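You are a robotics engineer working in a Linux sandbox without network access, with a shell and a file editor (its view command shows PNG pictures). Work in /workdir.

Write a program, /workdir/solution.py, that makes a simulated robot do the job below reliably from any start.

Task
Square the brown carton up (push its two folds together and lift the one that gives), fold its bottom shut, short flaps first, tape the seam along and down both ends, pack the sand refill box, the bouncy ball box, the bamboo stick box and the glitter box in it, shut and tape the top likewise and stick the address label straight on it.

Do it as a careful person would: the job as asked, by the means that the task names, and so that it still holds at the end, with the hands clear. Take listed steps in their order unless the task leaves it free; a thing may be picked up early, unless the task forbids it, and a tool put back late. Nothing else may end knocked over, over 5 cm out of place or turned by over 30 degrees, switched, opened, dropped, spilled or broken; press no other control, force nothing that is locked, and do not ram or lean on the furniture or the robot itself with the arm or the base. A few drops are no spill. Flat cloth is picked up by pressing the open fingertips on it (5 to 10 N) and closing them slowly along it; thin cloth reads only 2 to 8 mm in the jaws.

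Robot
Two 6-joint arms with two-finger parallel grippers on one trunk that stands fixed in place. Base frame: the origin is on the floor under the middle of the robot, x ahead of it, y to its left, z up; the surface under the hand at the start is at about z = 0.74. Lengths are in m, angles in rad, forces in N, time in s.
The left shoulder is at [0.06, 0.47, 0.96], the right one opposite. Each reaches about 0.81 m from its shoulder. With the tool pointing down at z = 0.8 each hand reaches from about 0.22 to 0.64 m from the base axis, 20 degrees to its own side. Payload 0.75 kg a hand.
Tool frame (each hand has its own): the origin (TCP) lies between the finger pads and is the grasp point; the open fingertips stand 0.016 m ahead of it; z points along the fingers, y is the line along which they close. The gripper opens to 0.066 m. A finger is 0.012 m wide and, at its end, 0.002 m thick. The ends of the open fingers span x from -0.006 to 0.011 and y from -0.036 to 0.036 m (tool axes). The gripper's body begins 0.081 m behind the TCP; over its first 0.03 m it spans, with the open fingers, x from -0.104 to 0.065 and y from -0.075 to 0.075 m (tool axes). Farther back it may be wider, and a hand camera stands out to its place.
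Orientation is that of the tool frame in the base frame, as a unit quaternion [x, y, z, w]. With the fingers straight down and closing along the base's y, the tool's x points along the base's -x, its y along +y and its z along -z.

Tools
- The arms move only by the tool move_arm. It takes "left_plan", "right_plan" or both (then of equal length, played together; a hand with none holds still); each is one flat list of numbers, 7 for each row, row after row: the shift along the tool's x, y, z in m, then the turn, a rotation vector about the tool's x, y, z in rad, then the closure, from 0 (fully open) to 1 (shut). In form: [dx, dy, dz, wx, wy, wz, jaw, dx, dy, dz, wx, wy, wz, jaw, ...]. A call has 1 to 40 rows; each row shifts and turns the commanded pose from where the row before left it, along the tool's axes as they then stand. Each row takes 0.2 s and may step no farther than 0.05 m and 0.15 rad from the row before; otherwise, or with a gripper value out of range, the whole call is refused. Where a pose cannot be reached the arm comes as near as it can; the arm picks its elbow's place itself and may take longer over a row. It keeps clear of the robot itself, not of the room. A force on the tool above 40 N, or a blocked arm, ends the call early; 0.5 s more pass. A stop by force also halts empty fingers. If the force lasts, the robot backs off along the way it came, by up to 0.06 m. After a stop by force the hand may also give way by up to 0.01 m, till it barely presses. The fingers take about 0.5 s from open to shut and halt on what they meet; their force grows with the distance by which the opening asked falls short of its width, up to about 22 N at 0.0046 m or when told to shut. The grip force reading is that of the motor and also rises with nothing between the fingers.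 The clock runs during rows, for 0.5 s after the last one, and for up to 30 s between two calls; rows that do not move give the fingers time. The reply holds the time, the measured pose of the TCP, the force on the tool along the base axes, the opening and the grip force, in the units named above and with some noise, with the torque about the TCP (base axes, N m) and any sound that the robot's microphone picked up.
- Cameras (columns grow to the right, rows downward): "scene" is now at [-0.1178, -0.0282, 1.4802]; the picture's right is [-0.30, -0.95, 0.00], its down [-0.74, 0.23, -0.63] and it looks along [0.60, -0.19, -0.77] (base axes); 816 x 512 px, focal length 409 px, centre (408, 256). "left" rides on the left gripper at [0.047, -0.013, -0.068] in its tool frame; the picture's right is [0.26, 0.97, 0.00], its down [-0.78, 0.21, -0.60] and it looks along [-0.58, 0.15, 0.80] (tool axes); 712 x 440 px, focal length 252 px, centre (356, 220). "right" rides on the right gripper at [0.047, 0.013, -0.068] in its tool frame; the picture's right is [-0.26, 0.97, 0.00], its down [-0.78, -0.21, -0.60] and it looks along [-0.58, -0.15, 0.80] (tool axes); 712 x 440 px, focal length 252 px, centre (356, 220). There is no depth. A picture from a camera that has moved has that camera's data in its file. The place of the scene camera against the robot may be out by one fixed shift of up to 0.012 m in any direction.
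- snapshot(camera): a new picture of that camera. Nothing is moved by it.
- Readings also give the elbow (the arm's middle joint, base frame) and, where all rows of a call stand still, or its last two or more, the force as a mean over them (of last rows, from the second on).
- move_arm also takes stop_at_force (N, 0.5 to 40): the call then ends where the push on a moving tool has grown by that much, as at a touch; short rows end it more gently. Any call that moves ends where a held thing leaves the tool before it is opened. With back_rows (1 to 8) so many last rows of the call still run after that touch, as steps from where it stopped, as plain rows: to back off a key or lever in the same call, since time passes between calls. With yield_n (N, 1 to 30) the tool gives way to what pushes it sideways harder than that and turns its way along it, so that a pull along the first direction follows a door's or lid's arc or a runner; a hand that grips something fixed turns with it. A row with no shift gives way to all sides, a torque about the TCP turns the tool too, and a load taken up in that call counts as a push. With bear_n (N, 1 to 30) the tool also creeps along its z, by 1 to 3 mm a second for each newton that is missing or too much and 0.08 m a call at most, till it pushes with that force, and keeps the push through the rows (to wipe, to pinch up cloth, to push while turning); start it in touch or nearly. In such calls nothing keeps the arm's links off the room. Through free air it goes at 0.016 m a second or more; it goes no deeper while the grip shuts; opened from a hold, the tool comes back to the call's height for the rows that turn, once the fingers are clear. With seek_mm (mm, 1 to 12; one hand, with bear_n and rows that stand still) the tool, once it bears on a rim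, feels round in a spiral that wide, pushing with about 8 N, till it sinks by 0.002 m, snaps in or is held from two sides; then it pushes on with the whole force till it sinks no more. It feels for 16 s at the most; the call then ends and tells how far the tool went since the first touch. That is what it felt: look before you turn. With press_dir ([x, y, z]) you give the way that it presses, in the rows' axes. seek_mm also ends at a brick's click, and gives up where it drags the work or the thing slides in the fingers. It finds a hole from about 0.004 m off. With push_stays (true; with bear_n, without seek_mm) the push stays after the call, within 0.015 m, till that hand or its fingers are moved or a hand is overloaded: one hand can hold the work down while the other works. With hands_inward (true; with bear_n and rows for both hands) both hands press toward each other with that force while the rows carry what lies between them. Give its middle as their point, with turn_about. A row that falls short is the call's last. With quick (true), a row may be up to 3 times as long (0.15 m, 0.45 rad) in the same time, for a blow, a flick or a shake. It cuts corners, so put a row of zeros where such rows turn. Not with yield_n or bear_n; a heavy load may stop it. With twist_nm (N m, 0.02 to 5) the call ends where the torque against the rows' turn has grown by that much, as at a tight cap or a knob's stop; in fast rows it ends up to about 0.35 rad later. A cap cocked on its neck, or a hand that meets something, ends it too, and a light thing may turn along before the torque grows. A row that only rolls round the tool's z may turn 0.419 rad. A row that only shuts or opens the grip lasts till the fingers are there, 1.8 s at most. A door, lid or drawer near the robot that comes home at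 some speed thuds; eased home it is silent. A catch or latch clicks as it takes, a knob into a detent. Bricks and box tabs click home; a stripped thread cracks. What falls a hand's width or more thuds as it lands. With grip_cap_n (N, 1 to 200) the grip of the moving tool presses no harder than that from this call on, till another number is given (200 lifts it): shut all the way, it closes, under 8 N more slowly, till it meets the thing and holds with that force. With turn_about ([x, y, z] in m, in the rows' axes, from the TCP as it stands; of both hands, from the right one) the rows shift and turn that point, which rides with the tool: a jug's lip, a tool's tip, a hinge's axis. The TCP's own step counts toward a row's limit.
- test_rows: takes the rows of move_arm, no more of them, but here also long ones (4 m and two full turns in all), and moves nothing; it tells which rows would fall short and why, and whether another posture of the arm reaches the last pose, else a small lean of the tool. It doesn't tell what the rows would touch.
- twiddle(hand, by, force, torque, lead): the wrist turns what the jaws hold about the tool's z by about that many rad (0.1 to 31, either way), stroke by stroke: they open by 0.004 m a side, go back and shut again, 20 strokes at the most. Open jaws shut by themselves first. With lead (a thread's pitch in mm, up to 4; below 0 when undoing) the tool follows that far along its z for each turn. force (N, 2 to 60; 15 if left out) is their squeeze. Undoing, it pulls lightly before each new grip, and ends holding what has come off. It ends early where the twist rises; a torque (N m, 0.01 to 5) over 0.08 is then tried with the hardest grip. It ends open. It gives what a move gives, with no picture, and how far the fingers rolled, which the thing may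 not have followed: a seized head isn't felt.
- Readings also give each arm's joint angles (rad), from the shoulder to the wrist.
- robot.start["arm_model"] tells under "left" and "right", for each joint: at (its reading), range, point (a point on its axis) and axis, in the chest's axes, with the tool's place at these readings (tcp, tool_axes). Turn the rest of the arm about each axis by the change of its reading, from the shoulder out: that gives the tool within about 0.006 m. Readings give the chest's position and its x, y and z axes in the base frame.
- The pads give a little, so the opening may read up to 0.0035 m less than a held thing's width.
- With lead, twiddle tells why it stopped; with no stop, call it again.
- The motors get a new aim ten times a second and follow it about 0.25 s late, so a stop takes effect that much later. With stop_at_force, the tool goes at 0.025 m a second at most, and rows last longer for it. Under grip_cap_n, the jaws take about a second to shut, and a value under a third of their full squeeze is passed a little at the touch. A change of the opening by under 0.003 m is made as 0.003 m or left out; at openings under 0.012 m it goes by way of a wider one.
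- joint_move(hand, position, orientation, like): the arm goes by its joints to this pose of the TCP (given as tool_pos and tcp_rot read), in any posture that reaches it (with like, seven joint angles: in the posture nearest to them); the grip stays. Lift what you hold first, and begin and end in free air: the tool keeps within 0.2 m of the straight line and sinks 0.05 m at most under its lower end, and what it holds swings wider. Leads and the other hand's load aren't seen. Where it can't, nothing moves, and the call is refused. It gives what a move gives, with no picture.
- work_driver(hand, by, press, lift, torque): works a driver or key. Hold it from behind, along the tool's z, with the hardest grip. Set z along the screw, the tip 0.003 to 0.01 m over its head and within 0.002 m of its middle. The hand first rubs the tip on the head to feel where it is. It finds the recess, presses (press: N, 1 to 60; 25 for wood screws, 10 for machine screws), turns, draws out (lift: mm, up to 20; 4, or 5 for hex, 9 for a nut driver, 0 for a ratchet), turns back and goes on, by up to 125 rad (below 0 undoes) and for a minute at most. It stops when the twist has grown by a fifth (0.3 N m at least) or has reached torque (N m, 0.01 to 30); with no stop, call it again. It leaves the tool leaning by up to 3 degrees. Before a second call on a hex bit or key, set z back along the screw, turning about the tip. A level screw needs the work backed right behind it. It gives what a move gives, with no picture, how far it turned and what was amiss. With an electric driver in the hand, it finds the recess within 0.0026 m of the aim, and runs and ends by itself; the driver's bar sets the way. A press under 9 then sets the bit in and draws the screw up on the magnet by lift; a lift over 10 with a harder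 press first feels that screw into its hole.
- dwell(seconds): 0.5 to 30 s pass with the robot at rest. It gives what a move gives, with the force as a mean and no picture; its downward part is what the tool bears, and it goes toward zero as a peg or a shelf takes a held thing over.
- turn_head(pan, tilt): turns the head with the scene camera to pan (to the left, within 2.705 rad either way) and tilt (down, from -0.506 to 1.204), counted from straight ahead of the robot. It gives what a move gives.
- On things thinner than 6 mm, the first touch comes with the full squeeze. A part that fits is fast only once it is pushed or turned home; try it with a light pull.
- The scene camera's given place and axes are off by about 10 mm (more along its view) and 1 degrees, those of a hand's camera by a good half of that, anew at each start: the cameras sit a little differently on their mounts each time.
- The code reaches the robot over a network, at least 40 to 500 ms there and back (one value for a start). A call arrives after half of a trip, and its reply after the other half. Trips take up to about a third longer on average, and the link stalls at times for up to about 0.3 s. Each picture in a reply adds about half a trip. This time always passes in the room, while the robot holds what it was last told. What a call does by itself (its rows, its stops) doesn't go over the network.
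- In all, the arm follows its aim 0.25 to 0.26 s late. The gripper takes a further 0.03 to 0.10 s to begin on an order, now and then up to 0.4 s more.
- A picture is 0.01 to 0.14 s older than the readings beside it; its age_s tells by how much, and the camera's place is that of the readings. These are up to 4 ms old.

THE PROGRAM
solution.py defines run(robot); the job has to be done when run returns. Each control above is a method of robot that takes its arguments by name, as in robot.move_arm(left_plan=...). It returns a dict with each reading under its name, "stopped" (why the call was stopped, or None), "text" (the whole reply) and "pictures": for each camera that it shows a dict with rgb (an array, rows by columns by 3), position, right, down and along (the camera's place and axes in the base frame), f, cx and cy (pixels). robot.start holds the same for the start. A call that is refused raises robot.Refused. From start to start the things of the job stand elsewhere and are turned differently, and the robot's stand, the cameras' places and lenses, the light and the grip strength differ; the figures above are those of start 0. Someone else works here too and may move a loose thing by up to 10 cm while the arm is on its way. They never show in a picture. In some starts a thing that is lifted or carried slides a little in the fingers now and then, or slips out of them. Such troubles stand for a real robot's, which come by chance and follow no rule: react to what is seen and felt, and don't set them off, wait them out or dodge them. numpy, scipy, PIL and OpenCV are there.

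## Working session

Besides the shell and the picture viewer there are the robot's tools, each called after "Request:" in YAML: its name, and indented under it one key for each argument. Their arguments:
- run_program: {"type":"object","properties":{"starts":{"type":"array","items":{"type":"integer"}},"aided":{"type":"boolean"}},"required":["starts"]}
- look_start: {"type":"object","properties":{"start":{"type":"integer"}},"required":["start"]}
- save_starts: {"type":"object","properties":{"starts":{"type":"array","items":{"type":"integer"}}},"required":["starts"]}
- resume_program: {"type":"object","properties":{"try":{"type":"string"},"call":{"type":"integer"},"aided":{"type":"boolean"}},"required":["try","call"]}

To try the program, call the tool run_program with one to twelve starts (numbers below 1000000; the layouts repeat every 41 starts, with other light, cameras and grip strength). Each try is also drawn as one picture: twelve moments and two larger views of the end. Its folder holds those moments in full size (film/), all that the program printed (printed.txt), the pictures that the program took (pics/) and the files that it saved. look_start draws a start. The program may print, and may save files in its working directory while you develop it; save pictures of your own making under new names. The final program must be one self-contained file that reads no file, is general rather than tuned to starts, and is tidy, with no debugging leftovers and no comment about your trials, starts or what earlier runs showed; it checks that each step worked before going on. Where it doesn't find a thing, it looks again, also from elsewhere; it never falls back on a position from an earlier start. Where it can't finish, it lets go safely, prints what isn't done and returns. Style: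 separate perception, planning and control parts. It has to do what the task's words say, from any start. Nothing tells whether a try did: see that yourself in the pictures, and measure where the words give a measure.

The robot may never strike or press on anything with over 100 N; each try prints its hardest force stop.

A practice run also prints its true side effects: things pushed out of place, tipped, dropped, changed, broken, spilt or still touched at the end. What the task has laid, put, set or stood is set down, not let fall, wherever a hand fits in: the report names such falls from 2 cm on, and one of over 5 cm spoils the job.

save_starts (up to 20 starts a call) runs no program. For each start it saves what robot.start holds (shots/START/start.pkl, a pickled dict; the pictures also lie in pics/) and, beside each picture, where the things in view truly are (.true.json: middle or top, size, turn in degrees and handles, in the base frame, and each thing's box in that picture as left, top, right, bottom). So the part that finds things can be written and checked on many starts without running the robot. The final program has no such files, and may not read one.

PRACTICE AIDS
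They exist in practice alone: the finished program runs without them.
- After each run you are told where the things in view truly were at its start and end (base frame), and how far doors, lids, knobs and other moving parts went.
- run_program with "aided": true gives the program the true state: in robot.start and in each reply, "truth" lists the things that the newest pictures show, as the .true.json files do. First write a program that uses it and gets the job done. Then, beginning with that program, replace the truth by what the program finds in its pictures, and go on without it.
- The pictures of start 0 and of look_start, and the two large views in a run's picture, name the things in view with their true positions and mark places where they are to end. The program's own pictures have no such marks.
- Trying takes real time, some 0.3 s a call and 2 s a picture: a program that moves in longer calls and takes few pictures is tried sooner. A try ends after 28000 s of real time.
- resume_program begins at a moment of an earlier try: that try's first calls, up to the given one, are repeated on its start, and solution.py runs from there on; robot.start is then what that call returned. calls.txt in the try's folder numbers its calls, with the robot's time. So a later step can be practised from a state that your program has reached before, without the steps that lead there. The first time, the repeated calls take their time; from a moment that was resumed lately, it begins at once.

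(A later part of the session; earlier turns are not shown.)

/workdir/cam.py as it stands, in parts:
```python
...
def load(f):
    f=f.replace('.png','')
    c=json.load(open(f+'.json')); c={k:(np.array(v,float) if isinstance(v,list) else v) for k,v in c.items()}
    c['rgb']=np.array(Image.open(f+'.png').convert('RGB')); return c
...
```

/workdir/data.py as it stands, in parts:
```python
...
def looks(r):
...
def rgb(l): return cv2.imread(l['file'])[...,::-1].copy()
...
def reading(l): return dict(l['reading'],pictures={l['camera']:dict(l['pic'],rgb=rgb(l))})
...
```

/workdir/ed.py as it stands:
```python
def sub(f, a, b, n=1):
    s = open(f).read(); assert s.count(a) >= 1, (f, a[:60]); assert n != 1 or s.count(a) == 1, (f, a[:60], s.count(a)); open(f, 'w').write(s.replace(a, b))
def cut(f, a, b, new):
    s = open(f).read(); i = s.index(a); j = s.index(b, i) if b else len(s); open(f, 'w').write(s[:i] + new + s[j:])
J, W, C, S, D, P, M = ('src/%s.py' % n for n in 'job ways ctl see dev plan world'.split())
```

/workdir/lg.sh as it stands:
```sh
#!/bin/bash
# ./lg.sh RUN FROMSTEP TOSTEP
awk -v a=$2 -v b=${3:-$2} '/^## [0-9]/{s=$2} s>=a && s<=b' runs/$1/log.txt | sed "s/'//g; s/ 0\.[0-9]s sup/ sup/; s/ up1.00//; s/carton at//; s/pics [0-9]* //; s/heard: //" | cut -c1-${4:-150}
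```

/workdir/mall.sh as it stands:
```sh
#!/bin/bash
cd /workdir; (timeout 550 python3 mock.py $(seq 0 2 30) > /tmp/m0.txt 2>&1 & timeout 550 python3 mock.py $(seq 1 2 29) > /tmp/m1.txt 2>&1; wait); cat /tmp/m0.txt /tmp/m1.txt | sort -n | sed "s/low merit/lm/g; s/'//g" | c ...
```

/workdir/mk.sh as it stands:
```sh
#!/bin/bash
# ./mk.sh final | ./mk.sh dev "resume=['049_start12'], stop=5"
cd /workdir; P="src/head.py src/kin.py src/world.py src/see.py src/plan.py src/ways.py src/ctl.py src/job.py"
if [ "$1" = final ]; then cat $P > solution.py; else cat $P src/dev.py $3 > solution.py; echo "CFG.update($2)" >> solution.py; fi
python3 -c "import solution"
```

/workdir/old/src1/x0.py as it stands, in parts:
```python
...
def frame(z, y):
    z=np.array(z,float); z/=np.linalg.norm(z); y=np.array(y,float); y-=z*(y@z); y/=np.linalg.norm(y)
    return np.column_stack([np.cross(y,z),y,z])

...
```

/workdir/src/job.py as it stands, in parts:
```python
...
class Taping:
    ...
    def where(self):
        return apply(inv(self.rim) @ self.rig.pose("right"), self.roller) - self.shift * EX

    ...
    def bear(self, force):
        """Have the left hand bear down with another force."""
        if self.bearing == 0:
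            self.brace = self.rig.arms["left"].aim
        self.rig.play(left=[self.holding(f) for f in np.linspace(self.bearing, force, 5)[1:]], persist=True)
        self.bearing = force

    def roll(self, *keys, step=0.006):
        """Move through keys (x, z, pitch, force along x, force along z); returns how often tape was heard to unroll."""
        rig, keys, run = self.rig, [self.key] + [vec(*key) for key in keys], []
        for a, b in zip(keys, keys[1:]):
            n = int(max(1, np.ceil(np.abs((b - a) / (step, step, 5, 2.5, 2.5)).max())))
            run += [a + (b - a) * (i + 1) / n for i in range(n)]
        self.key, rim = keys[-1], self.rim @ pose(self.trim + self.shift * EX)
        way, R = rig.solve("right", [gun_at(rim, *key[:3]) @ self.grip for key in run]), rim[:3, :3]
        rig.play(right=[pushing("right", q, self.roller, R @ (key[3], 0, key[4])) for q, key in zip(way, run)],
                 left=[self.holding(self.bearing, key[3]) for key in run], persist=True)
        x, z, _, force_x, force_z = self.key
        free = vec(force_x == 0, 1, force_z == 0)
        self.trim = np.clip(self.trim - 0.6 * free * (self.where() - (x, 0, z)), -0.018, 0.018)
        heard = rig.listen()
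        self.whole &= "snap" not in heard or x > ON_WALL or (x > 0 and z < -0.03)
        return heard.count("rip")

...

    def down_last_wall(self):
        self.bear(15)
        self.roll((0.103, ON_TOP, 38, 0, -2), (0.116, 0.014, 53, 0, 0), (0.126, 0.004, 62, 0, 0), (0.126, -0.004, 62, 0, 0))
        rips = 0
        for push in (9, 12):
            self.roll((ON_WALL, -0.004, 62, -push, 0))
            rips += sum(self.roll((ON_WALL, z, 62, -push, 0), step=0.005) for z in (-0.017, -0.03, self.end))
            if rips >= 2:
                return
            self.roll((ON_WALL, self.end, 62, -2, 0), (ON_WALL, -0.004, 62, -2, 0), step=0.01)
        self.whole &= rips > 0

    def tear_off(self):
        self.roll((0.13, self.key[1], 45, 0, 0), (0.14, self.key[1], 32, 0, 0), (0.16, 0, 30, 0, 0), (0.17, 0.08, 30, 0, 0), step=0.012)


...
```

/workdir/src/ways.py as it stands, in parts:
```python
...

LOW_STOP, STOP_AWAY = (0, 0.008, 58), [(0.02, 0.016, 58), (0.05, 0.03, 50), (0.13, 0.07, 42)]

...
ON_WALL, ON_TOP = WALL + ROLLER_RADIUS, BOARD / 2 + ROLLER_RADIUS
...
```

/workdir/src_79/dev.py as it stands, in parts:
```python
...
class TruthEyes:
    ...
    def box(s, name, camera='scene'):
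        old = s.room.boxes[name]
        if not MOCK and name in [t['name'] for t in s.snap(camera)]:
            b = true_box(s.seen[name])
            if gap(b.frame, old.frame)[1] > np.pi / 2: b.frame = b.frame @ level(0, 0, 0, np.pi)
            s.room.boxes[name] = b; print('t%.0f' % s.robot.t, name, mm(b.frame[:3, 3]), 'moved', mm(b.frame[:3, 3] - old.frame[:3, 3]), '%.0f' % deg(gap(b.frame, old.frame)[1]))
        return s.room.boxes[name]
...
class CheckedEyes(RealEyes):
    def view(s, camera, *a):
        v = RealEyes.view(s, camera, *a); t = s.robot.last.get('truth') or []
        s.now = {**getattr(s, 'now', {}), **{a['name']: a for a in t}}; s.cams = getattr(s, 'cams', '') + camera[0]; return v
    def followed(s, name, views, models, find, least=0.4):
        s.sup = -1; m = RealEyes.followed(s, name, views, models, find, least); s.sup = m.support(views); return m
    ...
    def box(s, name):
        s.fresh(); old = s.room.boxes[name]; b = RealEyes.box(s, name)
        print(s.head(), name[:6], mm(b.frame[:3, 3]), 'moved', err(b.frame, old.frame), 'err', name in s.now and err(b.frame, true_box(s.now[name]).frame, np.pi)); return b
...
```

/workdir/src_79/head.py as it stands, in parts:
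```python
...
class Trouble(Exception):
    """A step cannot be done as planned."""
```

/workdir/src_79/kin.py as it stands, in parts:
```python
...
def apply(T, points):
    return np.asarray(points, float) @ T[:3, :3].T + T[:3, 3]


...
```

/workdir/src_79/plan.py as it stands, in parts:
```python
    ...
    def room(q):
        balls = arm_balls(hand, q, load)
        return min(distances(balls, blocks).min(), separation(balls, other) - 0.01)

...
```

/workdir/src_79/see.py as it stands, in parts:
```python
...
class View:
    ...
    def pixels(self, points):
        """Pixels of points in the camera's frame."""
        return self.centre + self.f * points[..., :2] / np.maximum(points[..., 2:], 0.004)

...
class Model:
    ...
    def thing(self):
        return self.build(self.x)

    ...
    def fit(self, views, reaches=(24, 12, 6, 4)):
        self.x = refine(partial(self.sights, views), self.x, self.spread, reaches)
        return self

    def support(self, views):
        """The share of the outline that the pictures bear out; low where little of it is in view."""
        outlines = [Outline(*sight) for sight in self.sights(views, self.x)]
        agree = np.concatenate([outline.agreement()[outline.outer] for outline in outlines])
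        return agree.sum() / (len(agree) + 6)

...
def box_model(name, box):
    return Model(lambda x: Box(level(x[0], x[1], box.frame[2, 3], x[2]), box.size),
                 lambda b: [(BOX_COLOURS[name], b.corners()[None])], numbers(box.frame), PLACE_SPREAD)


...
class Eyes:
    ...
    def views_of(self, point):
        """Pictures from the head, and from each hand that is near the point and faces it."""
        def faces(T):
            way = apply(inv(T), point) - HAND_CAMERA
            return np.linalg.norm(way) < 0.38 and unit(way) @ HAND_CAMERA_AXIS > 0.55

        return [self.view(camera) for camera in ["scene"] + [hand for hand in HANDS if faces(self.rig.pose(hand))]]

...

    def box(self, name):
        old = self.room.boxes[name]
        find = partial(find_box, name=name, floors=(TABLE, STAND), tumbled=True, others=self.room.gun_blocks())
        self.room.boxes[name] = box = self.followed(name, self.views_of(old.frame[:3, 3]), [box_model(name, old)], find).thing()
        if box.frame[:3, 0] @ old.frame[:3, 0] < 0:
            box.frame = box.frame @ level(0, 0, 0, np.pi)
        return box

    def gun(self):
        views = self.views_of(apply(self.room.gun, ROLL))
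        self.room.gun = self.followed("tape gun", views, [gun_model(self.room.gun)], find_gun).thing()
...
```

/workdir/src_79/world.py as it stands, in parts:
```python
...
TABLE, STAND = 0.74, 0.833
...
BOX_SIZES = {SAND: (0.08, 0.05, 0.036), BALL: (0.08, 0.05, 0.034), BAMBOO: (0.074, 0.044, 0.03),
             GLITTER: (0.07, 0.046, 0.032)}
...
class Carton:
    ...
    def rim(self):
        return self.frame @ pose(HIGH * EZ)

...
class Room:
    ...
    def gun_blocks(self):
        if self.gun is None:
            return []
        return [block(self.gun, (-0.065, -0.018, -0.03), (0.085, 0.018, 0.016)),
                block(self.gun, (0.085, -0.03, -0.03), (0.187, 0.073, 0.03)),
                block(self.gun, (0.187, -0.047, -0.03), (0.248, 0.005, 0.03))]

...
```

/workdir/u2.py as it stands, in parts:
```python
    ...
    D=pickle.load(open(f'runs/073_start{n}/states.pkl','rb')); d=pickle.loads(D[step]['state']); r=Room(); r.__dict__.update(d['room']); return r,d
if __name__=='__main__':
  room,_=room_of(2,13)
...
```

```bash
cd /workdir && for s in 17 23 12; do ./lg.sh 078_start$s 6 6 130 | grep -A17 "roll \[92 14\]" | head -18; echo; done; grep -n "GUN_GRIP =" src/world.py
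```

```text
t378 roll [92 14] [23 0 -8] at [94 -3 13] sh-1 defl [-13 -8 8] [-3 1 24] 1
t382 roll [126 -4] [62 0 0] at [131 -6 -5] sh-1 defl [-5 -5 -9] [-7 2 42] 0
   t383.1 rip
t383 roll [116 -4] [62 -9 0] at [98 1 12] sh-1 defl [-4 -5 -1] [-8 2 45] 1
t384 roll [116 -17] [62 -9 0] at [91 -2 7] sh-1 defl [-10 -8 17] [-8 2 45] 0
   t385.5 rip
t386 roll [116 -30] [62 -9 0] at [89 -5 -10] sh-1 defl [-12 -13 28] [-8 2 45] 1
t387 roll [116 -47] [62 -9 0] at [87 -2 -26] sh-1 defl [-14 -13 31] [-8 2 45] 0
t389 roll [116 -4] [62 -2 0] at [109 4 -18] sh-1 defl [-9 -4 2] [-7 2 43] 0
t390 roll [116 -4] [62 -12 0] at [86 7 -0] sh-1 defl [-8 -3 2] [-10 1 46] 0
t392 roll [116 -17] [62 -12 0] at [84 -1 -3] sh-1 defl [-10 -8 15] [-10 2 46] 0
t393 roll [116 -30] [62 -12 0] at [81 -3 -14] sh-1 defl [-12 -11 24] [-10 2 46] 0
   t394.2 rip
t394 roll [116 -47] [62 -12 0] at [79 -1 -28] sh-1 defl [-14 -11 27] [-10 3 46] 1
   t398.6 snap
t399 roll [170 80] [30 0 0] at [173 2 57] sh-1 defl [-4 -3 -5] [-8 3 43] 0
t401 sl sup0.78 [377 -116 861] yaw130 th89 fl[90 90 90 90] err [-2 -5 -1]-0.5 th0 [-0 -3 -0 -2] 

t396 roll [92 14] [23 0 -8] at [96 -1 12] sh1 defl [-5 -3 3] [-4 -1 23] 1
t400 roll [126 -4] [62 0 0] at [132 -6 -3] sh1 defl [2 -0 -10] [-8 1 42] 0
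   t401.2 rip
t401 roll [116 -4] [62 -9 0] at [94 1 11] sh1 defl [-0 -1 -5] [-10 1 44] 1
   t402.4 rip
t402 roll [116 -17] [62 -9 0] at [89 -2 4] sh1 defl [-5 -4 11] [-9 1 44] 1
t404 roll [116 -30] [62 -9 0] at [87 -4 -11] sh1 defl [-7 -7 22] [-9 1 44] 0
   t405.0 rip
t405 roll [116 -47] [62 -9 0] at [85 -2 -30] sh1 defl [-9 -8 27] [-9 2 44] 1
   t409.2 snap
t409 roll [170 80] [30 0 0] at [172 2 54] sh1 defl [1 0 -8] [-8 2 42] 0
t412 sl sup0.76 [384 -113 861] yaw132 th89 fl[90 90 90 90] err [-2 -3 -1]-0.4 th0 [-0 -3 0 -2] 

t418 roll [92 14] [23 0 -8] at [94 -2 10] sh1 defl [-4 -6 4] [-5 -0 24] 1
t422 roll [126 -4] [62 0 0] at [130 -3 -6] sh1 defl [3 -0 -11] [-8 1 43] 0
t423 roll [116 -4] [62 -9 0] at [105 3 7] sh1 defl [12 0 -8] [-10 1 45] 0
t424 roll [116 -17] [62 -9 0] at [105 -5 5] sh1 defl [13 -6 10] [-10 1 45] 0
t426 roll [116 -30] [62 -9 0] at [114 -4 -9] sh1 defl [21 -9 22] [-9 2 45] 0
t427 roll [116 -47] [62 -9 0] at [114 -4 -23] sh1 defl [21 -11 35] [-9 2 45] 0
t429 roll [116 -4] [62 -2 0] at [114 6 -32] sh1 defl [5 -0 -11] [-10 2 44] 0
   t430.6 rip
t431 roll [116 -4] [62 -12 0] at [97 9 -9] sh1 defl [12 1 -15] [-12 1 46] 1
t432 roll [116 -17] [62 -12 0] at [97 3 -17] sh1 defl [12 1 -13] [-12 2 46] 0
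   t433.0 rip
t433 roll [116 -30] [62 -12 0] at [97 0 -30] sh1 defl [12 -0 -13] [-11 2 46] 1
t434 roll [116 -47] [62 -12 0] at [97 -1 -46] sh1 defl [12 -2 -11] [-11 2 46] 0
t437 roll [116 -4] [62 -2 0] at [113 -3 -13] sh1 defl [3 1 -13] [-9 4 44] 0
   t440.6 snap
t441 roll [170 80] [30 0 0] at [173 -2 78] sh1 defl [4 1 -9] [-9 2 43] 0
t443 sl sup0.83 [381 -122 861] yaw132 th88 fl[90 90 90 90] err [0 1 -1]-0.4 th0 [0 -3 -0 -1] 

18:GUN_GRIP = pose(GUN_PINCH, axes((np.sin(rad(40)), 0, -np.cos(rad(40))), -EY))
```

```bash
cd /workdir && cat > t_.py <<'EOF'
from u2 import *
out=[]
for r,steps_ in (('078_start23',(6,13)),('078_start17',(6,13)),('078_start19',(6,13)),('079_start14',(6,13))):
    L=looks(r); D=pickle.load(open(f'runs/{r}/states.pkl','rb')); cal=pickle.loads(D[3]['state'])['eyes']['calibration']
    row=[]
    for st in steps_:
        ls=[l for l in L if l['step'] in (st+2,) and l['camera']=='scene' and 'carton' in l['tag']]
        l=ls[0]; v=view(l,cal); c=l['room']['carton']
        im=rgb(l); uv=v.pixels(apply(v.inward,apply(c.rim(),(0.08,0,-0.03))))
        x0,y0=int(uv[0])-80,int(uv[1])-70
        row.append(cv2.resize(im[y0:y0+140,x0:x0+160],None,fx=2.2,fy=2.2,interpolation=cv2.INTER_CUBIC))
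    out.append(np.vstack(row))
cv2.imwrite('v/a.png',np.hstack(out)[...,::-1])
EOF
timeout 250 python3 t_.py
```

```text
(no output)
```

View /workdir/v/a.png

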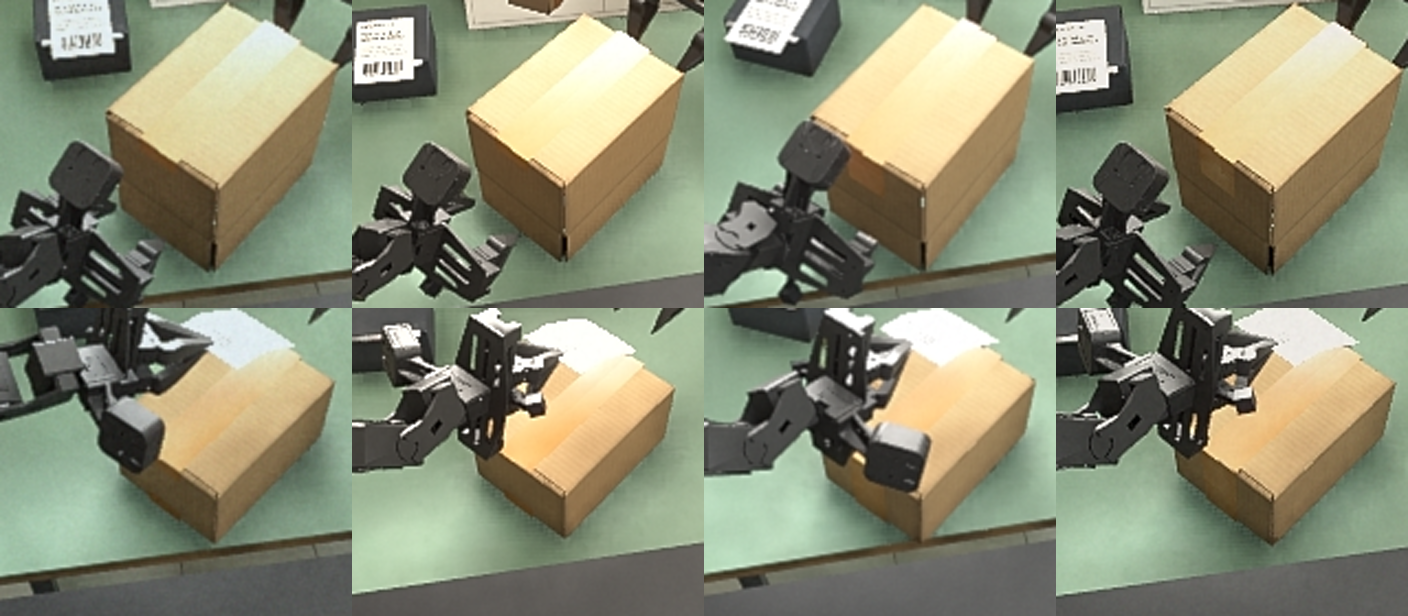

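```bash
cd /workdir && cat > tapes.py <<'EOF'
import sys
from u2 import *
def wall(r, st, last=True):
    L=looks(r); D=pickle.load(open(f'runs/{r}/states.pkl','rb')); cal=pickle.loads(D[3]['state'])['eyes']['calibration']
    ls=[l for l in L if l['step']==st and l['camera'] in ('scene',) and 'carton' in l['tag']]
    if not ls: return np.zeros((150,210,3),np.uint8)
    l=ls[-1] if last else ls[0]; v=view(l,cal); c=l['room']['carton']
    y,z=np.meshgrid(np.linspace(-0.075,0.075,210),np.linspace(0.008,-0.1,150))
    uv=v.pixels(apply(v.inward,apply(c.rim(),np.dstack([0*y+0.1035,y,z])))).astype(np.float32)
    im=cv2.remap(rgb(l),uv[...,0],uv[...,1],cv2.INTER_CUBIC).astype(float)
    med=np.median(im[20:120,30:180].reshape(-1,3),axis=0)
    im=np.clip((im/med-1)*380+128,0,255).astype(np.uint8)
    cv2.putText(im,r[4:].replace('start','')+'/%d'%st,(2,145),0,0.5,(255,255,0),1); return im
if __name__=='__main__':
    T=[wall(r,st) for r in sys.argv[1:] for st in (6,13)]
    T+=[T[0]*0]*(-len(T)%6)
    cv2.imwrite('v/a.png',np.vstack([np.hstack(T[i:i+6]) for i in range(0,len(T),6)])[...,::-1])
EOF
timeout 280 python3 tapes.py 078_start23 078_start17 078_start19 078_start28 078_start18 078_start12 079_start25 079_start30 079_start14 079_start27 079_start24 079_start22
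```

```text
(no output)
```

View /workdir/v/a.png

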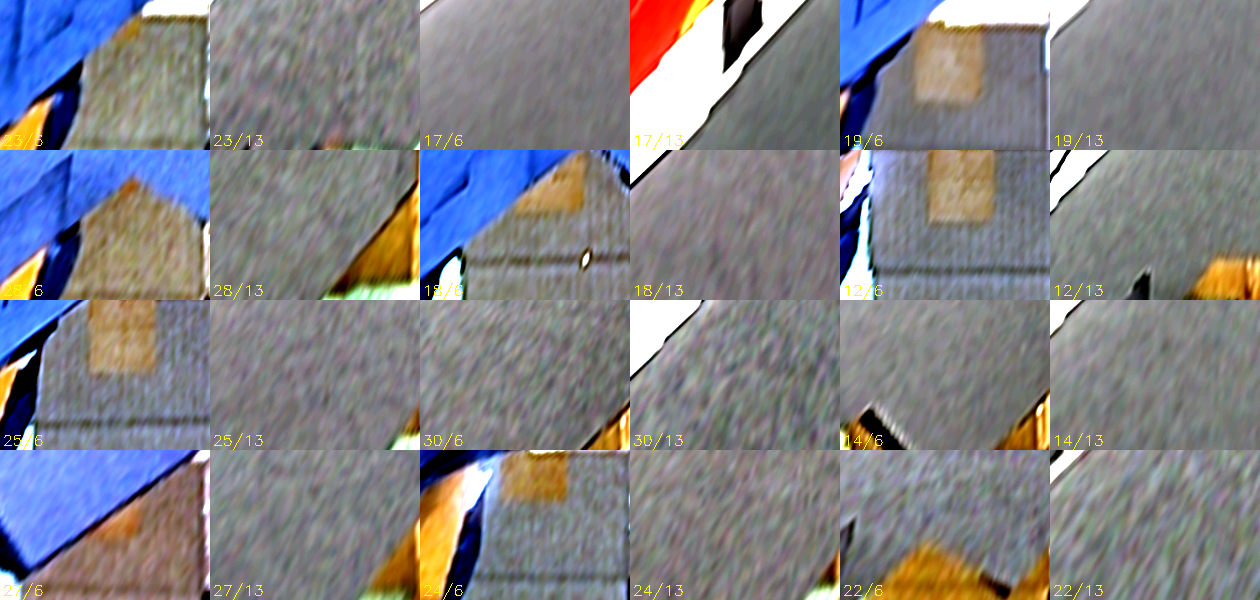

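```bash
cd /workdir && sed -i "s/T=\[wall(r,st) for r in sys.argv\[1:\] for st in (6,13)\]/T=[wall(r,st,last) for r in sys.argv[1:] for st,last in ((8,False),(15,True))]/" tapes.py && timeout 280 python3 tapes.py 078_start28 078_start17 078_start19 079_start25 079_start30 079_start14 079_start27 079_start24 079_start22
```

```text
(no output)
```

View /workdir/v/a.png

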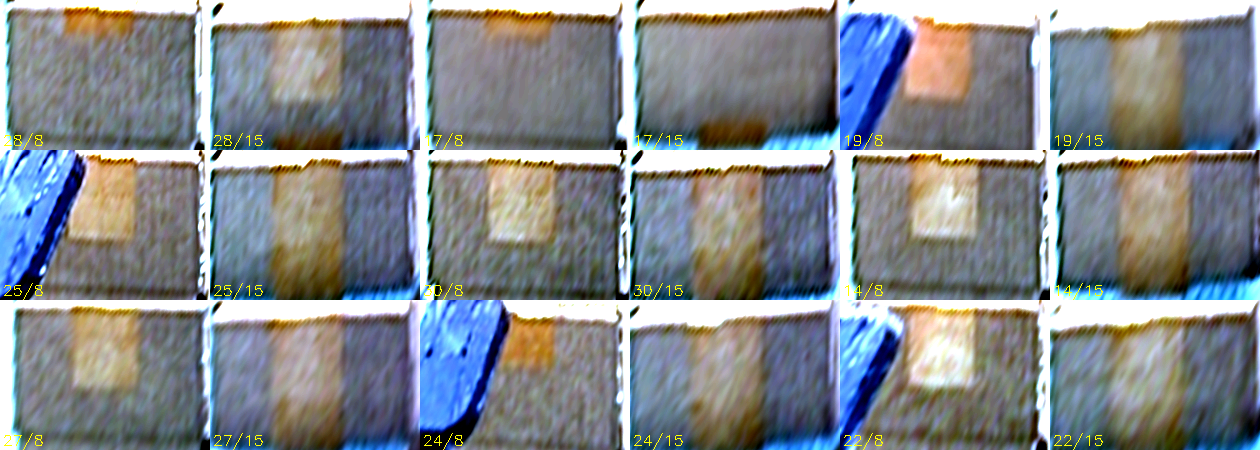

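```bash
cd /workdir && cat > e_.py <<'EOF'
from ed import *
sub(W, "LOW_STOP, STOP_AWAY = (0, 0.008, 58), [(0.02, 0.016, 58),", "LOW_STOP, STOP_AWAY = (-0.006, 0.013, 57), [(0.02, 0.018, 57),")
cut(J, "    def down_last_wall(self):", "    def tear_off(self):", '''    def onto_last_wall(self, push):
        """Set the roller on the wall, low enough not to ride up on the edge."""
        for z in (-0.011, -0.017, -0.023):
            self.roll((0.126, z, 62, 0, 0))
            for force in (0.4 * push, push):
                self.roll((ON_WALL, z, 62, -force, 0))
                if self.where()[2] > 0.001:
                    break
            else:
                return
        raise Trouble("the tape gun does not get onto the last wall")

    def down_last_wall(self):
        self.bear(15)
        self.roll((0.103, ON_TOP, 38, 0, -2), (0.116, 0.014, 53, 0, 0), (0.126, 0.004, 62, 0, 0), (0.126, -0.006, 62, 0, 0))
        least = np.interp(self.rig.reading["right_grasp_force"], (21, 29), (12, 9.5))  # the gun gives way in a weak grip
        for push in (least, least + 3):
            self.onto_last_wall(push)
            rips = sum(self.roll((ON_WALL, z, 62, -push, 0), step=0.005) for z in np.linspace(self.key[1], self.end, 4)[1:])
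            if rips and self.where()[2] < self.end + 0.012:
                return
            self.roll((ON_WALL, self.end, 62, -2, 0), (ON_WALL, -0.011, 62, -2, 0), step=0.01)
        self.whole = False

''')
sub(J, '''"snap" not in heard or x > ON_WALL or (x > 0 and z < -0.03)''', '''"snap" not in heard or x > 0.14 or (x > 0 and z < -0.025)''')
cut(S, "    def box(self, name):", "        if box.frame[:3, 0] @ old.frame[:3, 0] < 0:", '''    def box(self, name):
        old = self.room.boxes[name]
        views = self.views_of(old.frame[:3, 3])
        model = box_model(name, old).fit(views)
        if model.support(views[-1:]) < self.SURE:
            tumbled = len(views) == 1 or old.size[2] != BOX_SIZES[name][2]
            model = self.followed(name, views, [model], partial(find_box, name=name, floors=(TABLE, STAND), tumbled=tumbled,
                                                                others=self.room.gun_blocks()))
        self.room.boxes[name] = box = model.thing()
''')
EOF
python3 e_.py && ./mk.sh dev "truth=True" && timeout 280 ./mall.sh 2>&1 | tail -20
```

```text
11 t 815 
12 t 815 
13 t 818 
14 t 816 
15 t 814 1:nudged left [-30 0]
16 t 818 1:lm {left: 0.4}
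17 t 815 
18 t 810 
19 t 810 
20 t 824 1:lm {right: 0.36} | 1:nudged right [-30 0]
21 t 813 
22 t 807 3:lm {left: 0.43, right: 1.0} | 12:lm {left: 0.4, right: 0.5}
23 t 824 1:lm {right: 0.35}
24 t 816 
25 t 806 
26 t 814 6:lm {left: 0.44} | 13:lm {left: 0.31}
27 t 811 
28 t 835 0:!! UNREACHABLE left call 1 row 0 [ 0.353 -0.004 0.996] [-0. 0. -1.]
29 t 813 
30 t 828 
```

```bash
cd /workdir && ./mk.sh dev "watch=2000,verbose={2:2},stop=9"
```

```text
(no output)
```

Request:
run_program:
  starts: [15,20,21,26,29,17,23,28,24,25,14,30]
  aided: true

```text
start 15: the program ran to its end; ended at 628 s after 322 calls; force stops 0; side effects: order sand is still touched; order sticks is still touched; order balls is still touched; order glitter is still touched; picture: runs/080_start15/film.png
truly, at the start (base frame, m): brown carton middle [0.362, -0.11, 0.742], turned -89.0 degrees; sand refill box middle [0.374, 0.196, 0.758], turned 43.0 degrees; brown carton inside top [0.317, -0.111, 0.813], turned -89.0 degrees; bouncy ball box middle [0.512, 0.157, 0.757], turned -10.0 degrees; bamboo stick box middle [0.359, 0.046, 0.755], turned -85.0 degrees; glitter box middle [0.487, 0.031, 0.756], turned -99.0 degrees; address label middle [0.613, 0.117, 0.815], turned -80.0 degrees; brown carton back wall middle [0.365, -0.25, 0.751], turned to 178.0 degrees (shut 90.0, open 0.0); brown carton back bottom flap middle [0.279, -0.252, 0.751], turned to 0.0 degrees (shut 90.0, open 0.0); brown carton back top flap middle [0.452, -0.247, 0.751], turned to 0.0 degrees (shut 90.0, open 0.0); brown carton left wall middle [0.361, -0.08, 0.748], turned to 2.0 degrees (shut 90.0, open 0.0); brown carton front bottom flap middle [0.275, -0.112, 0.742], turned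 to 0.0 degrees (shut 90.0, open 0.0); brown carton front top flap middle [0.448, -0.108, 0.742], turned to 0.0 degrees (shut 90.0, open 0.0); brown carton left bottom flap middle [0.278, -0.082, 0.748], turned to 0.0 degrees (shut 90.0, open 0.0); brown carton left top flap middle [0.443, -0.078, 0.748], turned to 0.0 degrees (shut 90.0, open 0.0); label feeder middle [0.639, 0.122, 0.777], turned -80.0 degrees
truly, at the end (base frame, m): brown carton middle [0.454, -0.069, 0.792], turned -76.0 degrees; sand refill box middle [-0.019, -0.058, 0.851], turned 89.0 degrees; bouncy ball box middle [0.082, 0.035, 0.85], turned 89.0 degrees; bamboo stick box middle [-0.019, 0.034, 0.848], turned 90.0 degrees; glitter box middle [0.084, -0.054, 0.849], turned 90.0 degrees; address label middle [0.613, 0.117, 0.815], turned -80.0 degrees; brown carton right wall middle [0.409, -0.186, 0.792], turned to 89.2 degrees (shut 90.0, open 0.0); brown carton left wall middle [0.36, 0.012, 0.792], turned to 89.2 degrees (shut 90.0, open 0.0); brown carton right top flap middle [0.409, -0.186, 0.875], turned to -0.0 degrees (shut 90.0, open 0.0); brown carton left top flap middle [0.36, 0.012, 0.875], turned to -0.0 degrees (shut 90.0, open 0.0); brown carton right bottom flap middle [0.4, -0.151, 0.746], turned to 89.9 degrees (shut 90.0, open 0.0); brown carton left bottom flap middle [0.369, -0.022, 0.746], turned to 89.9 degrees (shut 90.0, open 0.0); brown carton back wall middle [0.315, -0.105, 0.792], turned to 90.8 degrees (shut 90.0, open 0.0); brown carton back top flap middle [0.315, -0.105, 0.879], turned to 0.4 degrees (shut 90.0, open 0.0); brown carton back bottom flap middle [0.35, -0.096, 0.742], turned to 90.2 degrees (shut 90.0, open 0.0); brown carton front top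 flap middle [0.453, -0.069, 0.879], turned to 1.4 degrees (shut 90.0, open 0.0)
truly, parts that move: brown carton back wall turns from 90 (shut) to 0 (open) degrees: 178 at the start, 45 to 178 on the way, 90.8 at the end; brown carton back bottom flap turns from 90 (shut) to 0 (open) degrees: 0 at the start, -1.7 to 90.4 on the way, 90.2 at the end; brown carton back top flap turns from 90 (shut) to 0 (open) degrees: 0 at the start, 0 to 2.8 on the way, 0.4 at the end; brown carton left wall turns from 90 (shut) to 0 (open) degrees: 2 at the start, 2 to 135 on the way, 89.2 at the end; brown carton front bottom flap turns from 90 (shut) to 0 (open) degrees: 0 at the start, -2.4 to 90.3 on the way, 90.2 at the end; brown carton front top flap turns from 90 (shut) to 0 (open) degrees: 0 at the start, 0 to 5.4 on the way, 1.4 at the end; brown carton left bottom flap turns from 90 (shut) to 0 (open) degrees: 0 at the start, 0 to 124.4 on the way, 89.9 at the end; brown carton left top flap turns from 90 (shut) to 0 (open) degrees: 0 at the start, 0 to 0 on the way, -0 at the end

start 20: the program crashed; ended at 63 s after 33 calls; force stops 0; side effects: none; picture: runs/080_start20/film.png
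truly, at the start (base frame, m): brown carton middle [0.376, -0.074, 0.742], turned -87.0 degrees; sand refill box middle [0.634, -0.065, 0.758], turned -53.0 degrees; brown carton inside top [0.331, -0.077, 0.813], turned -87.0 degrees; bouncy ball box middle [0.342, 0.167, 0.757], turned -75.0 degrees; bamboo stick box middle [0.352, 0.07, 0.755], turned -87.0 degrees; glitter box middle [0.473, 0.121, 0.756], turned -63.0 degrees; address label middle [0.6, 0.137, 0.815], turned -89.0 degrees; brown carton back bottom flap middle [0.297, -0.219, 0.751], turned to 0.0 degrees (shut 90.0, open 0.0); brown carton back wall middle [0.383, -0.214, 0.751], turned to 178.0 degrees (shut 90.0, open 0.0); brown carton front bottom flap middle [0.29, -0.079, 0.742], turned to 0.0 degrees (shut 90.0, open 0.0); brown carton left bottom flap middle [0.292, -0.048, 0.748], turned to 0.0 degrees (shut 90.0, open 0.0); brown carton left wall middle [0.374, -0.044, 0.748], turned to 2.0 degrees (shut 90.0, open 0.0); brown carton back top flap middle [0.469, -0.21, 0.751], turned to 0.0 degrees (shut 90.0, open 0.0); brown carton front top flap middle [0.462, -0.07, 0.742], turned to 0.0 degrees (shut 90.0, open 0.0); brown carton left top flap middle [0.457, -0.04, 0.748], turned to 0.0 degrees (shut 90.0, open 0.0); label feeder middle [0.626, 0.137, 0.777], turned -89.0 degrees
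truly, at the end (base frame, m): brown carton middle [0.376, -0.074, 0.742], turned -87.0 degrees; sand refill box middle [0.634, -0.065, 0.758], turned -53.0 degrees; brown carton inside top [0.331, -0.077, 0.813], turned -87.0 degrees; bouncy ball box middle [0.342, 0.167, 0.757], turned -75.0 degrees; bamboo stick box middle [0.352, 0.07, 0.755], turned -87.0 degrees; glitter box middle [0.473, 0.121, 0.756], turned -63.0 degrees; address label middle [0.6, 0.137, 0.815], turned -89.0 degrees; brown carton left wall middle [0.374, -0.044, 0.748], turned to 2.0 degrees (shut 90.0, open 0.0); brown carton left bottom flap middle [0.292, -0.048, 0.748], turned to 0.0 degrees (shut 90.0, open 0.0); brown carton left top flap middle [0.457, -0.04, 0.748], turned to 0.0 degrees (shut 90.0, open 0.0); brown carton front bottom flap middle [0.29, -0.079, 0.742], turned to 0.0 degrees (shut 90.0, open 0.0); brown carton front top flap middle [0.462, -0.07, 0.742], turned to 0.0 degrees (shut 90.0, open 0.0); label feeder middle [0.626, 0.137, 0.777], turned -89.0 degrees; brown carton back wall middle [0.383, -0.214, 0.751], turned to 178.0 degrees (shut 90.0, open 0.0); brown carton back bottom flap middle [0.297, -0.219, 0.751], turned to 0.0 degrees (shut 90.0, open 0.0); brown carton back top flap middle [0.469, -0.21, 0.751], turned to 0.0 degrees (shut 90.0, open 0.0)
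truly, parts that move: brown carton back bottom flap turns from 90 (shut) to 0 (open) degrees: 0 at the start, 0 to 0 on the way, 0 at the end; brown carton back wall turns from 90 (shut) to 0 (open) degrees: 178 at the start, 178 to 178 on the way, 178 at the end; brown carton front bottom flap turns from 90 (shut) to 0 (open) degrees: 0 at the start, 0 to 0 on the way, 0 at the end; brown carton left bottom flap turns from 90 (shut) to 0 (open) degrees: 0 at the start, 0 to 0 on the way, 0 at the end; brown carton left wall turns from 90 (shut) to 0 (open) degrees: 2 at the start, 2 to 2 on the way, 2 at the end; brown carton back top flap turns from 90 (shut) to 0 (open) degrees: 0 at the start, 0 to 0 on the way, 0 at the end; brown carton front top flap turns from 90 (shut) to 0 (open) degrees: 0 at the start, 0 to 0 on the way, 0 at the end; brown carton left top flap turns from 90 (shut) to 0 (open) degrees: 0 at the start, 0 to 0 on the way, 0 at the end
Traceback (most recent call last):
  File "solution.py", line 2855, in run
    if job.attempt(logged): return
       ~~~~~~~~~~~^^^^^^^^
  File "solution.py", line 1920, in attempt
    return step()
  File "solution.py", line 2852, in logged
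    try: step()
         ~~~~^^
  File "solution.py", line 2050, in park_boxes
    if not self.move_box(name, HANDS, grips_of, spots, rise=0.05):
           ~~~~~~~~~~~~~^^^^^^^^^^^^^^^^^^^^^^^^^^^^^^^^^^^^^^^^^
  File "solution.py", line 1983, in move_box
    seen = self.eyes.box(name)
  File "solution.py", line 2797, in box
    print(s.head(), name[:6], mm(b.frame[:3, 3]), 'moved', err(b.frame, old.frame), 'err', name in s.now and err(b.frame, true_box(s.now[name]).frame, np.pi)); return b
          ~~~~~~^^
  File "solution.py", line 2764, in head
    def head(s): return 't%.0f %s %.1fs sup%.2f' % (s.robot.t, s.cams, time.process_time() - s.t0, s.sup)
                                                                                                   ^^^^^
AttributeError: 'CheckedEyes' object has no attribute 'sup'

start 21: the program crashed; ended at 68 s after 33 calls; force stops 0; side effects: none; picture: runs/080_start21/film.png
truly, at the start (base frame, m): brown carton middle [0.448, -0.09, 0.742], turned -90.0 degrees; sand refill box middle [0.336, 0.212, 0.758], turned 81.0 degrees; brown carton inside top [0.403, -0.09, 0.813], turned -90.0 degrees; bouncy ball box middle [0.512, 0.194, 0.757], turned -61.0 degrees; bamboo stick box middle [0.328, 0.066, 0.755], turned -128.0 degrees; glitter box middle [0.506, 0.055, 0.756], turned 129.0 degrees; address label middle [0.608, 0.13, 0.815], turned -90.0 degrees; brown carton left bottom flap middle [0.366, -0.06, 0.748], turned to 0.0 degrees (shut 90.0, open 0.0); brown carton front bottom flap middle [0.362, -0.09, 0.742], turned to 0.0 degrees (shut 90.0, open 0.0); brown carton back bottom flap middle [0.362, -0.23, 0.751], turned to 0.0 degrees (shut 90.0, open 0.0); brown carton left wall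 middle [0.448, -0.06, 0.748], turned to 2.0 degrees (shut 90.0, open 0.0); label feeder middle [0.634, 0.13, 0.777], turned -90.0 degrees; brown carton back wall middle [0.448, -0.23, 0.751], turned to 178.0 degrees (shut 90.0, open 0.0); brown carton left top flap middle [0.53, -0.06, 0.748], turned to 0.0 degrees (shut 90.0, open 0.0); brown carton front top flap middle [0.534, -0.09, 0.742], turned to 0.0 degrees (shut 90.0, open 0.0); brown carton back top flap middle [0.534, -0.23, 0.751], turned to 0.0 degrees (shut 90.0, open 0.0)
truly, at the end (base frame, m): brown carton middle [0.448, -0.09, 0.742], turned -90.0 degrees; sand refill box middle [0.336, 0.212, 0.758], turned 81.0 degrees; brown carton inside top [0.403, -0.09, 0.813], turned -90.0 degrees; bouncy ball box middle [0.512, 0.194, 0.757], turned -61.0 degrees; bamboo stick box middle [0.328, 0.066, 0.755], turned -128.0 degrees; glitter box middle [0.506, 0.055, 0.756], turned 129.0 degrees; address label middle [0.608, 0.13, 0.815], turned -90.0 degrees; brown carton left bottom flap middle [0.366, -0.06, 0.748], turned to 0.0 degrees (shut 90.0, open 0.0); brown carton left wall middle [0.448, -0.06, 0.748], turned to 2.0 degrees (shut 90.0, open 0.0); brown carton front bottom flap middle [0.362, -0.09, 0.742], turned to 0.0 degrees (shut 90.0, open 0.0); label feeder middle [0.634, 0.13, 0.777], turned -90.0 degrees; brown carton left top flap middle [0.53, -0.06, 0.748], turned to 0.0 degrees (shut 90.0, open 0.0); brown carton front top flap middle [0.534, -0.09, 0.742], turned to 0.0 degrees (shut 90.0, open 0.0); brown carton back bottom flap middle [0.362, -0.23, 0.751], turned to 0.0 degrees (shut 90.0, open 0.0)
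truly, parts that move: brown carton left bottom flap turns from 90 (shut) to 0 (open) degrees: 0 at the start, 0 to 0 on the way, 0 at the end; brown carton front bottom flap turns from 90 (shut) to 0 (open) degrees: 0 at the start, 0 to 0 on the way, 0 at the end; brown carton back bottom flap turns from 90 (shut) to 0 (open) degrees: 0 at the start, 0 to 0 on the way, 0 at the end; brown carton left wall turns from 90 (shut) to 0 (open) degrees: 2 at the start, 2 to 2 on the way, 2 at the end; brown carton back wall turns from 90 (shut) to 0 (open) degrees: 178 at the start, 178 to 178 on the way, 178 at the end; brown carton left top flap turns from 90 (shut) to 0 (open) degrees: 0 at the start, 0 to 0 on the way, 0 at the end; brown carton front top flap turns from 90 (shut) to 0 (open) degrees: 0 at the start, 0 to 0 on the way, 0 at the end; brown carton back top flap turns from 90 (shut) to 0 (open) degrees: 0 at the start, 0 to 0 on the way, 0 at the end
Traceback (most recent call last):
  File "solution.py", line 2855, in run
    if job.attempt(logged): return
       ~~~~~~~~~~~^^^^^^^^
  File "solution.py", line 1920, in attempt
    return step()
  File "solution.py", line 2852, in logged
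    try: step()
         ~~~~^^
  File "solution.py", line 2050, in park_boxes
    if not self.move_box(name, HANDS, grips_of, spots, rise=0.05):
           ~~~~~~~~~~~~~^^^^^^^^^^^^^^^^^^^^^^^^^^^^^^^^^^^^^^^^^
  File "solution.py", line 1983, in move_box
    seen = self.eyes.box(name)
  File "solution.py", line 2797, in box
    print(s.head(), name[:6], mm(b.frame[:3, 3]), 'moved', err(b.frame, old.frame), 'err', name in s.now and err(b.frame, true_box(s.now[name]).frame, np.pi)); return b
          ~~~~~~^^
  File "solution.py", line 2764, in head
    def head(s): return 't%.0f %s %.1fs sup%.2f' % (s.robot.t, s.cams, time.process_time() - s.t0, s.sup)
                                                                                                   ^^^^^
AttributeError: 'CheckedEyes' object has no attribute 'sup'

start 26: the program crashed; ended at 74 s after 34 calls; force stops 0; side effects: none; picture: runs/080_start26/film.png
truly, at the start (base frame, m): sand refill box middle [0.392, 0.208, 0.758], turned 58.0 degrees; brown carton inside top [0.458, -0.078, 0.813], turned -102.0 degrees; bouncy ball box middle [0.544, 0.187, 0.757], turned -145.0 degrees; bamboo stick box middle [0.411, 0.083, 0.755], turned -82.0 degrees; glitter box middle [0.533, 0.074, 0.756], turned 92.0 degrees; address label middle [0.658, 0.168, 0.815], turned -99.0 degrees; brown carton back bottom flap middle [0.388, -0.207, 0.751], turned to 0.0 degrees (shut 90.0, open 0.0); brown carton front bottom flap middle [0.417, -0.07, 0.742], turned to 0.0 degrees (shut 90.0, open 0.0); brown carton left bottom flap middle [0.427, -0.041, 0.748], turned to 0.0 degrees (shut 90.0, open 0.0); brown carton back wall middle [0.473, -0.224, 0.751], turned to 178.0 degrees (shut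 90.0, open 0.0); brown carton left wall middle [0.508, -0.058, 0.748], turned to 2.0 degrees (shut 90.0, open 0.0); brown carton left top flap middle [0.588, -0.075, 0.748], turned to 0.0 degrees (shut 90.0, open 0.0); brown carton back top flap middle [0.557, -0.242, 0.751], turned to 0.0 degrees (shut 90.0, open 0.0); brown carton front top flap middle [0.586, -0.105, 0.742], turned to 0.0 degrees (shut 90.0, open 0.0)
truly, at the end (base frame, m): brown carton middle [0.502, -0.087, 0.742], turned -102.0 degrees; sand refill box middle [0.392, 0.208, 0.758], turned 58.0 degrees; brown carton inside top [0.458, -0.078, 0.813], turned -102.0 degrees; bouncy ball box middle [0.544, 0.187, 0.757], turned -145.0 degrees; bamboo stick box middle [0.411, 0.083, 0.755], turned -82.0 degrees; glitter box middle [0.533, 0.074, 0.756], turned 92.0 degrees; address label middle [0.658, 0.168, 0.815], turned -99.0 degrees; brown carton left bottom flap middle [0.427, -0.041, 0.748], turned to 0.0 degrees (shut 90.0, open 0.0); brown carton front bottom flap middle [0.417, -0.07, 0.742], turned to 0.0 degrees (shut 90.0, open 0.0); brown carton left wall middle [0.508, -0.058, 0.748], turned to 2.0 degrees (shut 90.0, open 0.0); label feeder middle [0.684, 0.164, 0.777], turned -99.0 degrees; brown carton back bottom flap middle [0.388, -0.207, 0.751], turned to 0.0 degrees (shut 90.0, open 0.0); brown carton left top flap middle [0.588, -0.075, 0.748], turned to 0.0 degrees (shut 90.0, open 0.0); red tape gun middle [0.513, -0.446, 0.769], turned -8.0 degrees; brown carton back wall middle [0.473, -0.224, 0.751], turned to 178.0 degrees (shut 90.0, open 0.0); brown carton front top flap middle [0.586, -0.105, 0.742], turned to 0.0 degrees (shut 90.0, open 0.0)
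truly, parts that move: brown carton back bottom flap turns from 90 (shut) to 0 (open) degrees: 0 at the start, 0 to 0 on the way, 0 at the end; brown carton front bottom flap turns from 90 (shut) to 0 (open) degrees: 0 at the start, 0 to 0 on the way, 0 at the end; brown carton left bottom flap turns from 90 (shut) to 0 (open) degrees: 0 at the start, 0 to 0 on the way, 0 at the end; brown carton back wall turns from 90 (shut) to 0 (open) degrees: 178 at the start, 178 to 178 on the way, 178 at the end; brown carton left wall turns from 90 (shut) to 0 (open) degrees: 2 at the start, 2 to 2 on the way, 2 at the end; brown carton left top flap turns from 90 (shut) to 0 (open) degrees: 0 at the start, 0 to 0 on the way, 0 at the end; brown carton back top flap turns from 90 (shut) to 0 (open) degrees: 0 at the start, 0 to 0 on the way, 0 at the end; brown carton front top flap turns from 90 (shut) to 0 (open) degrees: 0 at the start, 0 to 0 on the way, 0 at the end
Traceback (most recent call last):
  File "solution.py", line 2855, in run
    if job.attempt(logged): return
       ~~~~~~~~~~~^^^^^^^^
  File "solution.py", line 1920, in attempt
    return step()
  File "solution.py", line 2852, in logged
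    try: step()
         ~~~~^^
  File "solution.py", line 2050, in park_boxes
    if not self.move_box(name, HANDS, grips_of, spots, rise=0.05):
           ~~~~~~~~~~~~~^^^^^^^^^^^^^^^^^^^^^^^^^^^^^^^^^^^^^^^^^
  File "solution.py", line 1983, in move_box
    seen = self.eyes.box(name)
  File "solution.py", line 2797, in box
    print(s.head(), name[:6], mm(b.frame[:3, 3]), 'moved', err(b.frame, old.frame), 'err', name in s.now and err(b.frame, true_box(s.now[name]).frame, np.pi)); return b
          ~~~~~~^^
  File "solution.py", line 2764, in head
    def head(s): return 't%.0f %s %.1fs sup%.2f' % (s.robot.t, s.cams, time.process_time() - s.t0, s.sup)
                                                                                                   ^^^^^
AttributeError: 'CheckedEyes' object has no attribute 'sup'

start 29: the program crashed; ended at 72 s after 33 calls; force stops 0; side effects: none; picture: runs/080_start29/film.png
truly, at the start (base frame, m): brown carton middle [0.492, -0.075, 0.742], turned -67.0 degrees; sand refill box middle [0.32, 0.24, 0.758], turned -136.0 degrees; brown carton inside top [0.451, -0.093, 0.813], turned -67.0 degrees; bouncy ball box middle [0.429, 0.264, 0.757], turned -134.0 degrees; bamboo stick box middle [0.33, 0.114, 0.755], turned -103.0 degrees; glitter box middle [0.49, 0.161, 0.756], turned -31.0 degrees; address label middle [0.625, 0.174, 0.815], turned -88.0 degrees; brown carton left bottom flap middle [0.405, -0.08, 0.748], turned to 0.0 degrees (shut 90.0, open 0.0); brown carton front bottom flap middle [0.413, -0.109, 0.742], turned to 0.0 degrees (shut 90.0, open 0.0); brown carton left wall middle [0.481, -0.047, 0.748], turned to 2.0 degrees (shut 90.0, open 0.0); brown carton back bottom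 flap middle [0.468, -0.238, 0.751], turned to 0.0 degrees (shut 90.0, open 0.0); brown carton back wall middle [0.547, -0.204, 0.751], turned to 178.0 degrees (shut 90.0, open 0.0); brown carton left top flap middle [0.557, -0.015, 0.748], turned to 0.0 degrees (shut 90.0, open 0.0); brown carton front top flap middle [0.572, -0.041, 0.742], turned to 0.0 degrees (shut 90.0, open 0.0); label feeder middle [0.651, 0.175, 0.777], turned -88.0 degrees; brown carton back top flap middle [0.627, -0.17, 0.751], turned to 0.0 degrees (shut 90.0, open 0.0)
truly, at the end (base frame, m): sand refill box middle [0.32, 0.24, 0.758], turned -136.0 degrees; brown carton inside top [0.451, -0.093, 0.813], turned -67.0 degrees; bouncy ball box middle [0.429, 0.264, 0.757], turned -134.0 degrees; bamboo stick box middle [0.33, 0.114, 0.755], turned -103.0 degrees; glitter box middle [0.49, 0.161, 0.756], turned -31.0 degrees; address label middle [0.625, 0.174, 0.815], turned -88.0 degrees; brown carton left bottom flap middle [0.405, -0.08, 0.748], turned to 0.0 degrees (shut 90.0, open 0.0); brown carton left wall middle [0.481, -0.047, 0.748], turned to 2.0 degrees (shut 90.0, open 0.0); brown carton front bottom flap middle [0.413, -0.109, 0.742], turned to 0.0 degrees (shut 90.0, open 0.0); brown carton left top flap middle [0.557, -0.015, 0.748], turned to 0.0 degrees (shut 90.0, open 0.0); brown carton front top flap middle [0.572, -0.041, 0.742], turned to 0.0 degrees (shut 90.0, open 0.0); label feeder middle [0.651, 0.175, 0.777], turned -88.0 degrees; brown carton back bottom flap middle [0.468, -0.238, 0.751], turned to 0.0 degrees (shut 90.0, open 0.0); brown carton back wall middle [0.547, -0.204, 0.751], turned to 178.0 degrees (shut 90.0, open 0.0); brown carton back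 top flap middle [0.627, -0.17, 0.751], turned to 0.0 degrees (shut 90.0, open 0.0)
truly, parts that move: brown carton left bottom flap turns from 90 (shut) to 0 (open) degrees: 0 at the start, 0 to 0 on the way, 0 at the end; brown carton front bottom flap turns from 90 (shut) to 0 (open) degrees: 0 at the start, 0 to 0 on the way, 0 at the end; brown carton left wall turns from 90 (shut) to 0 (open) degrees: 2 at the start, 2 to 2 on the way, 2 at the end; brown carton back bottom flap turns from 90 (shut) to 0 (open) degrees: 0 at the start, 0 to 0 on the way, 0 at the end; brown carton back wall turns from 90 (shut) to 0 (open) degrees: 178 at the start, 178 to 178 on the way, 178 at the end; brown carton left top flap turns from 90 (shut) to 0 (open) degrees: 0 at the start, 0 to 0 on the way, 0 at the end; brown carton front top flap turns from 90 (shut) to 0 (open) degrees: 0 at the start, 0 to 0 on the way, 0 at the end; brown carton back top flap turns from 90 (shut) to 0 (open) degrees: 0 at the start, 0 to 0 on the way, 0 at the end
Traceback (most recent call last):
  File "solution.py", line 2855, in run
    if job.attempt(logged): return
       ~~~~~~~~~~~^^^^^^^^
  File "solution.py", line 1920, in attempt
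    return step()
  File "solution.py", line 2852, in logged
    try: step()
         ~~~~^^
  File "solution.py", line 2050, in park_boxes
    if not self.move_box(name, HANDS, grips_of, spots, rise=0.05):
           ~~~~~~~~~~~~~^^^^^^^^^^^^^^^^^^^^^^^^^^^^^^^^^^^^^^^^^
  File "solution.py", line 1983, in move_box
    seen = self.eyes.box(name)
  File "solution.py", line 2797, in box
    print(s.head(), name[:6], mm(b.frame[:3, 3]), 'moved', err(b.frame, old.frame), 'err', name in s.now and err(b.frame, true_box(s.now[name]).frame, np.pi)); return b
          ~~~~~~^^
  File "solution.py", line 2764, in head
    def head(s): return 't%.0f %s %.1fs sup%.2f' % (s.robot.t, s.cams, time.process_time() - s.t0, s.sup)
                                                                                                   ^^^^^
AttributeError: 'CheckedEyes' object has no attribute 'sup'

start 17: the program crashed; ended at 67 s after 34 calls; force stops 0; side effects: none; picture: runs/080_start17/film.png
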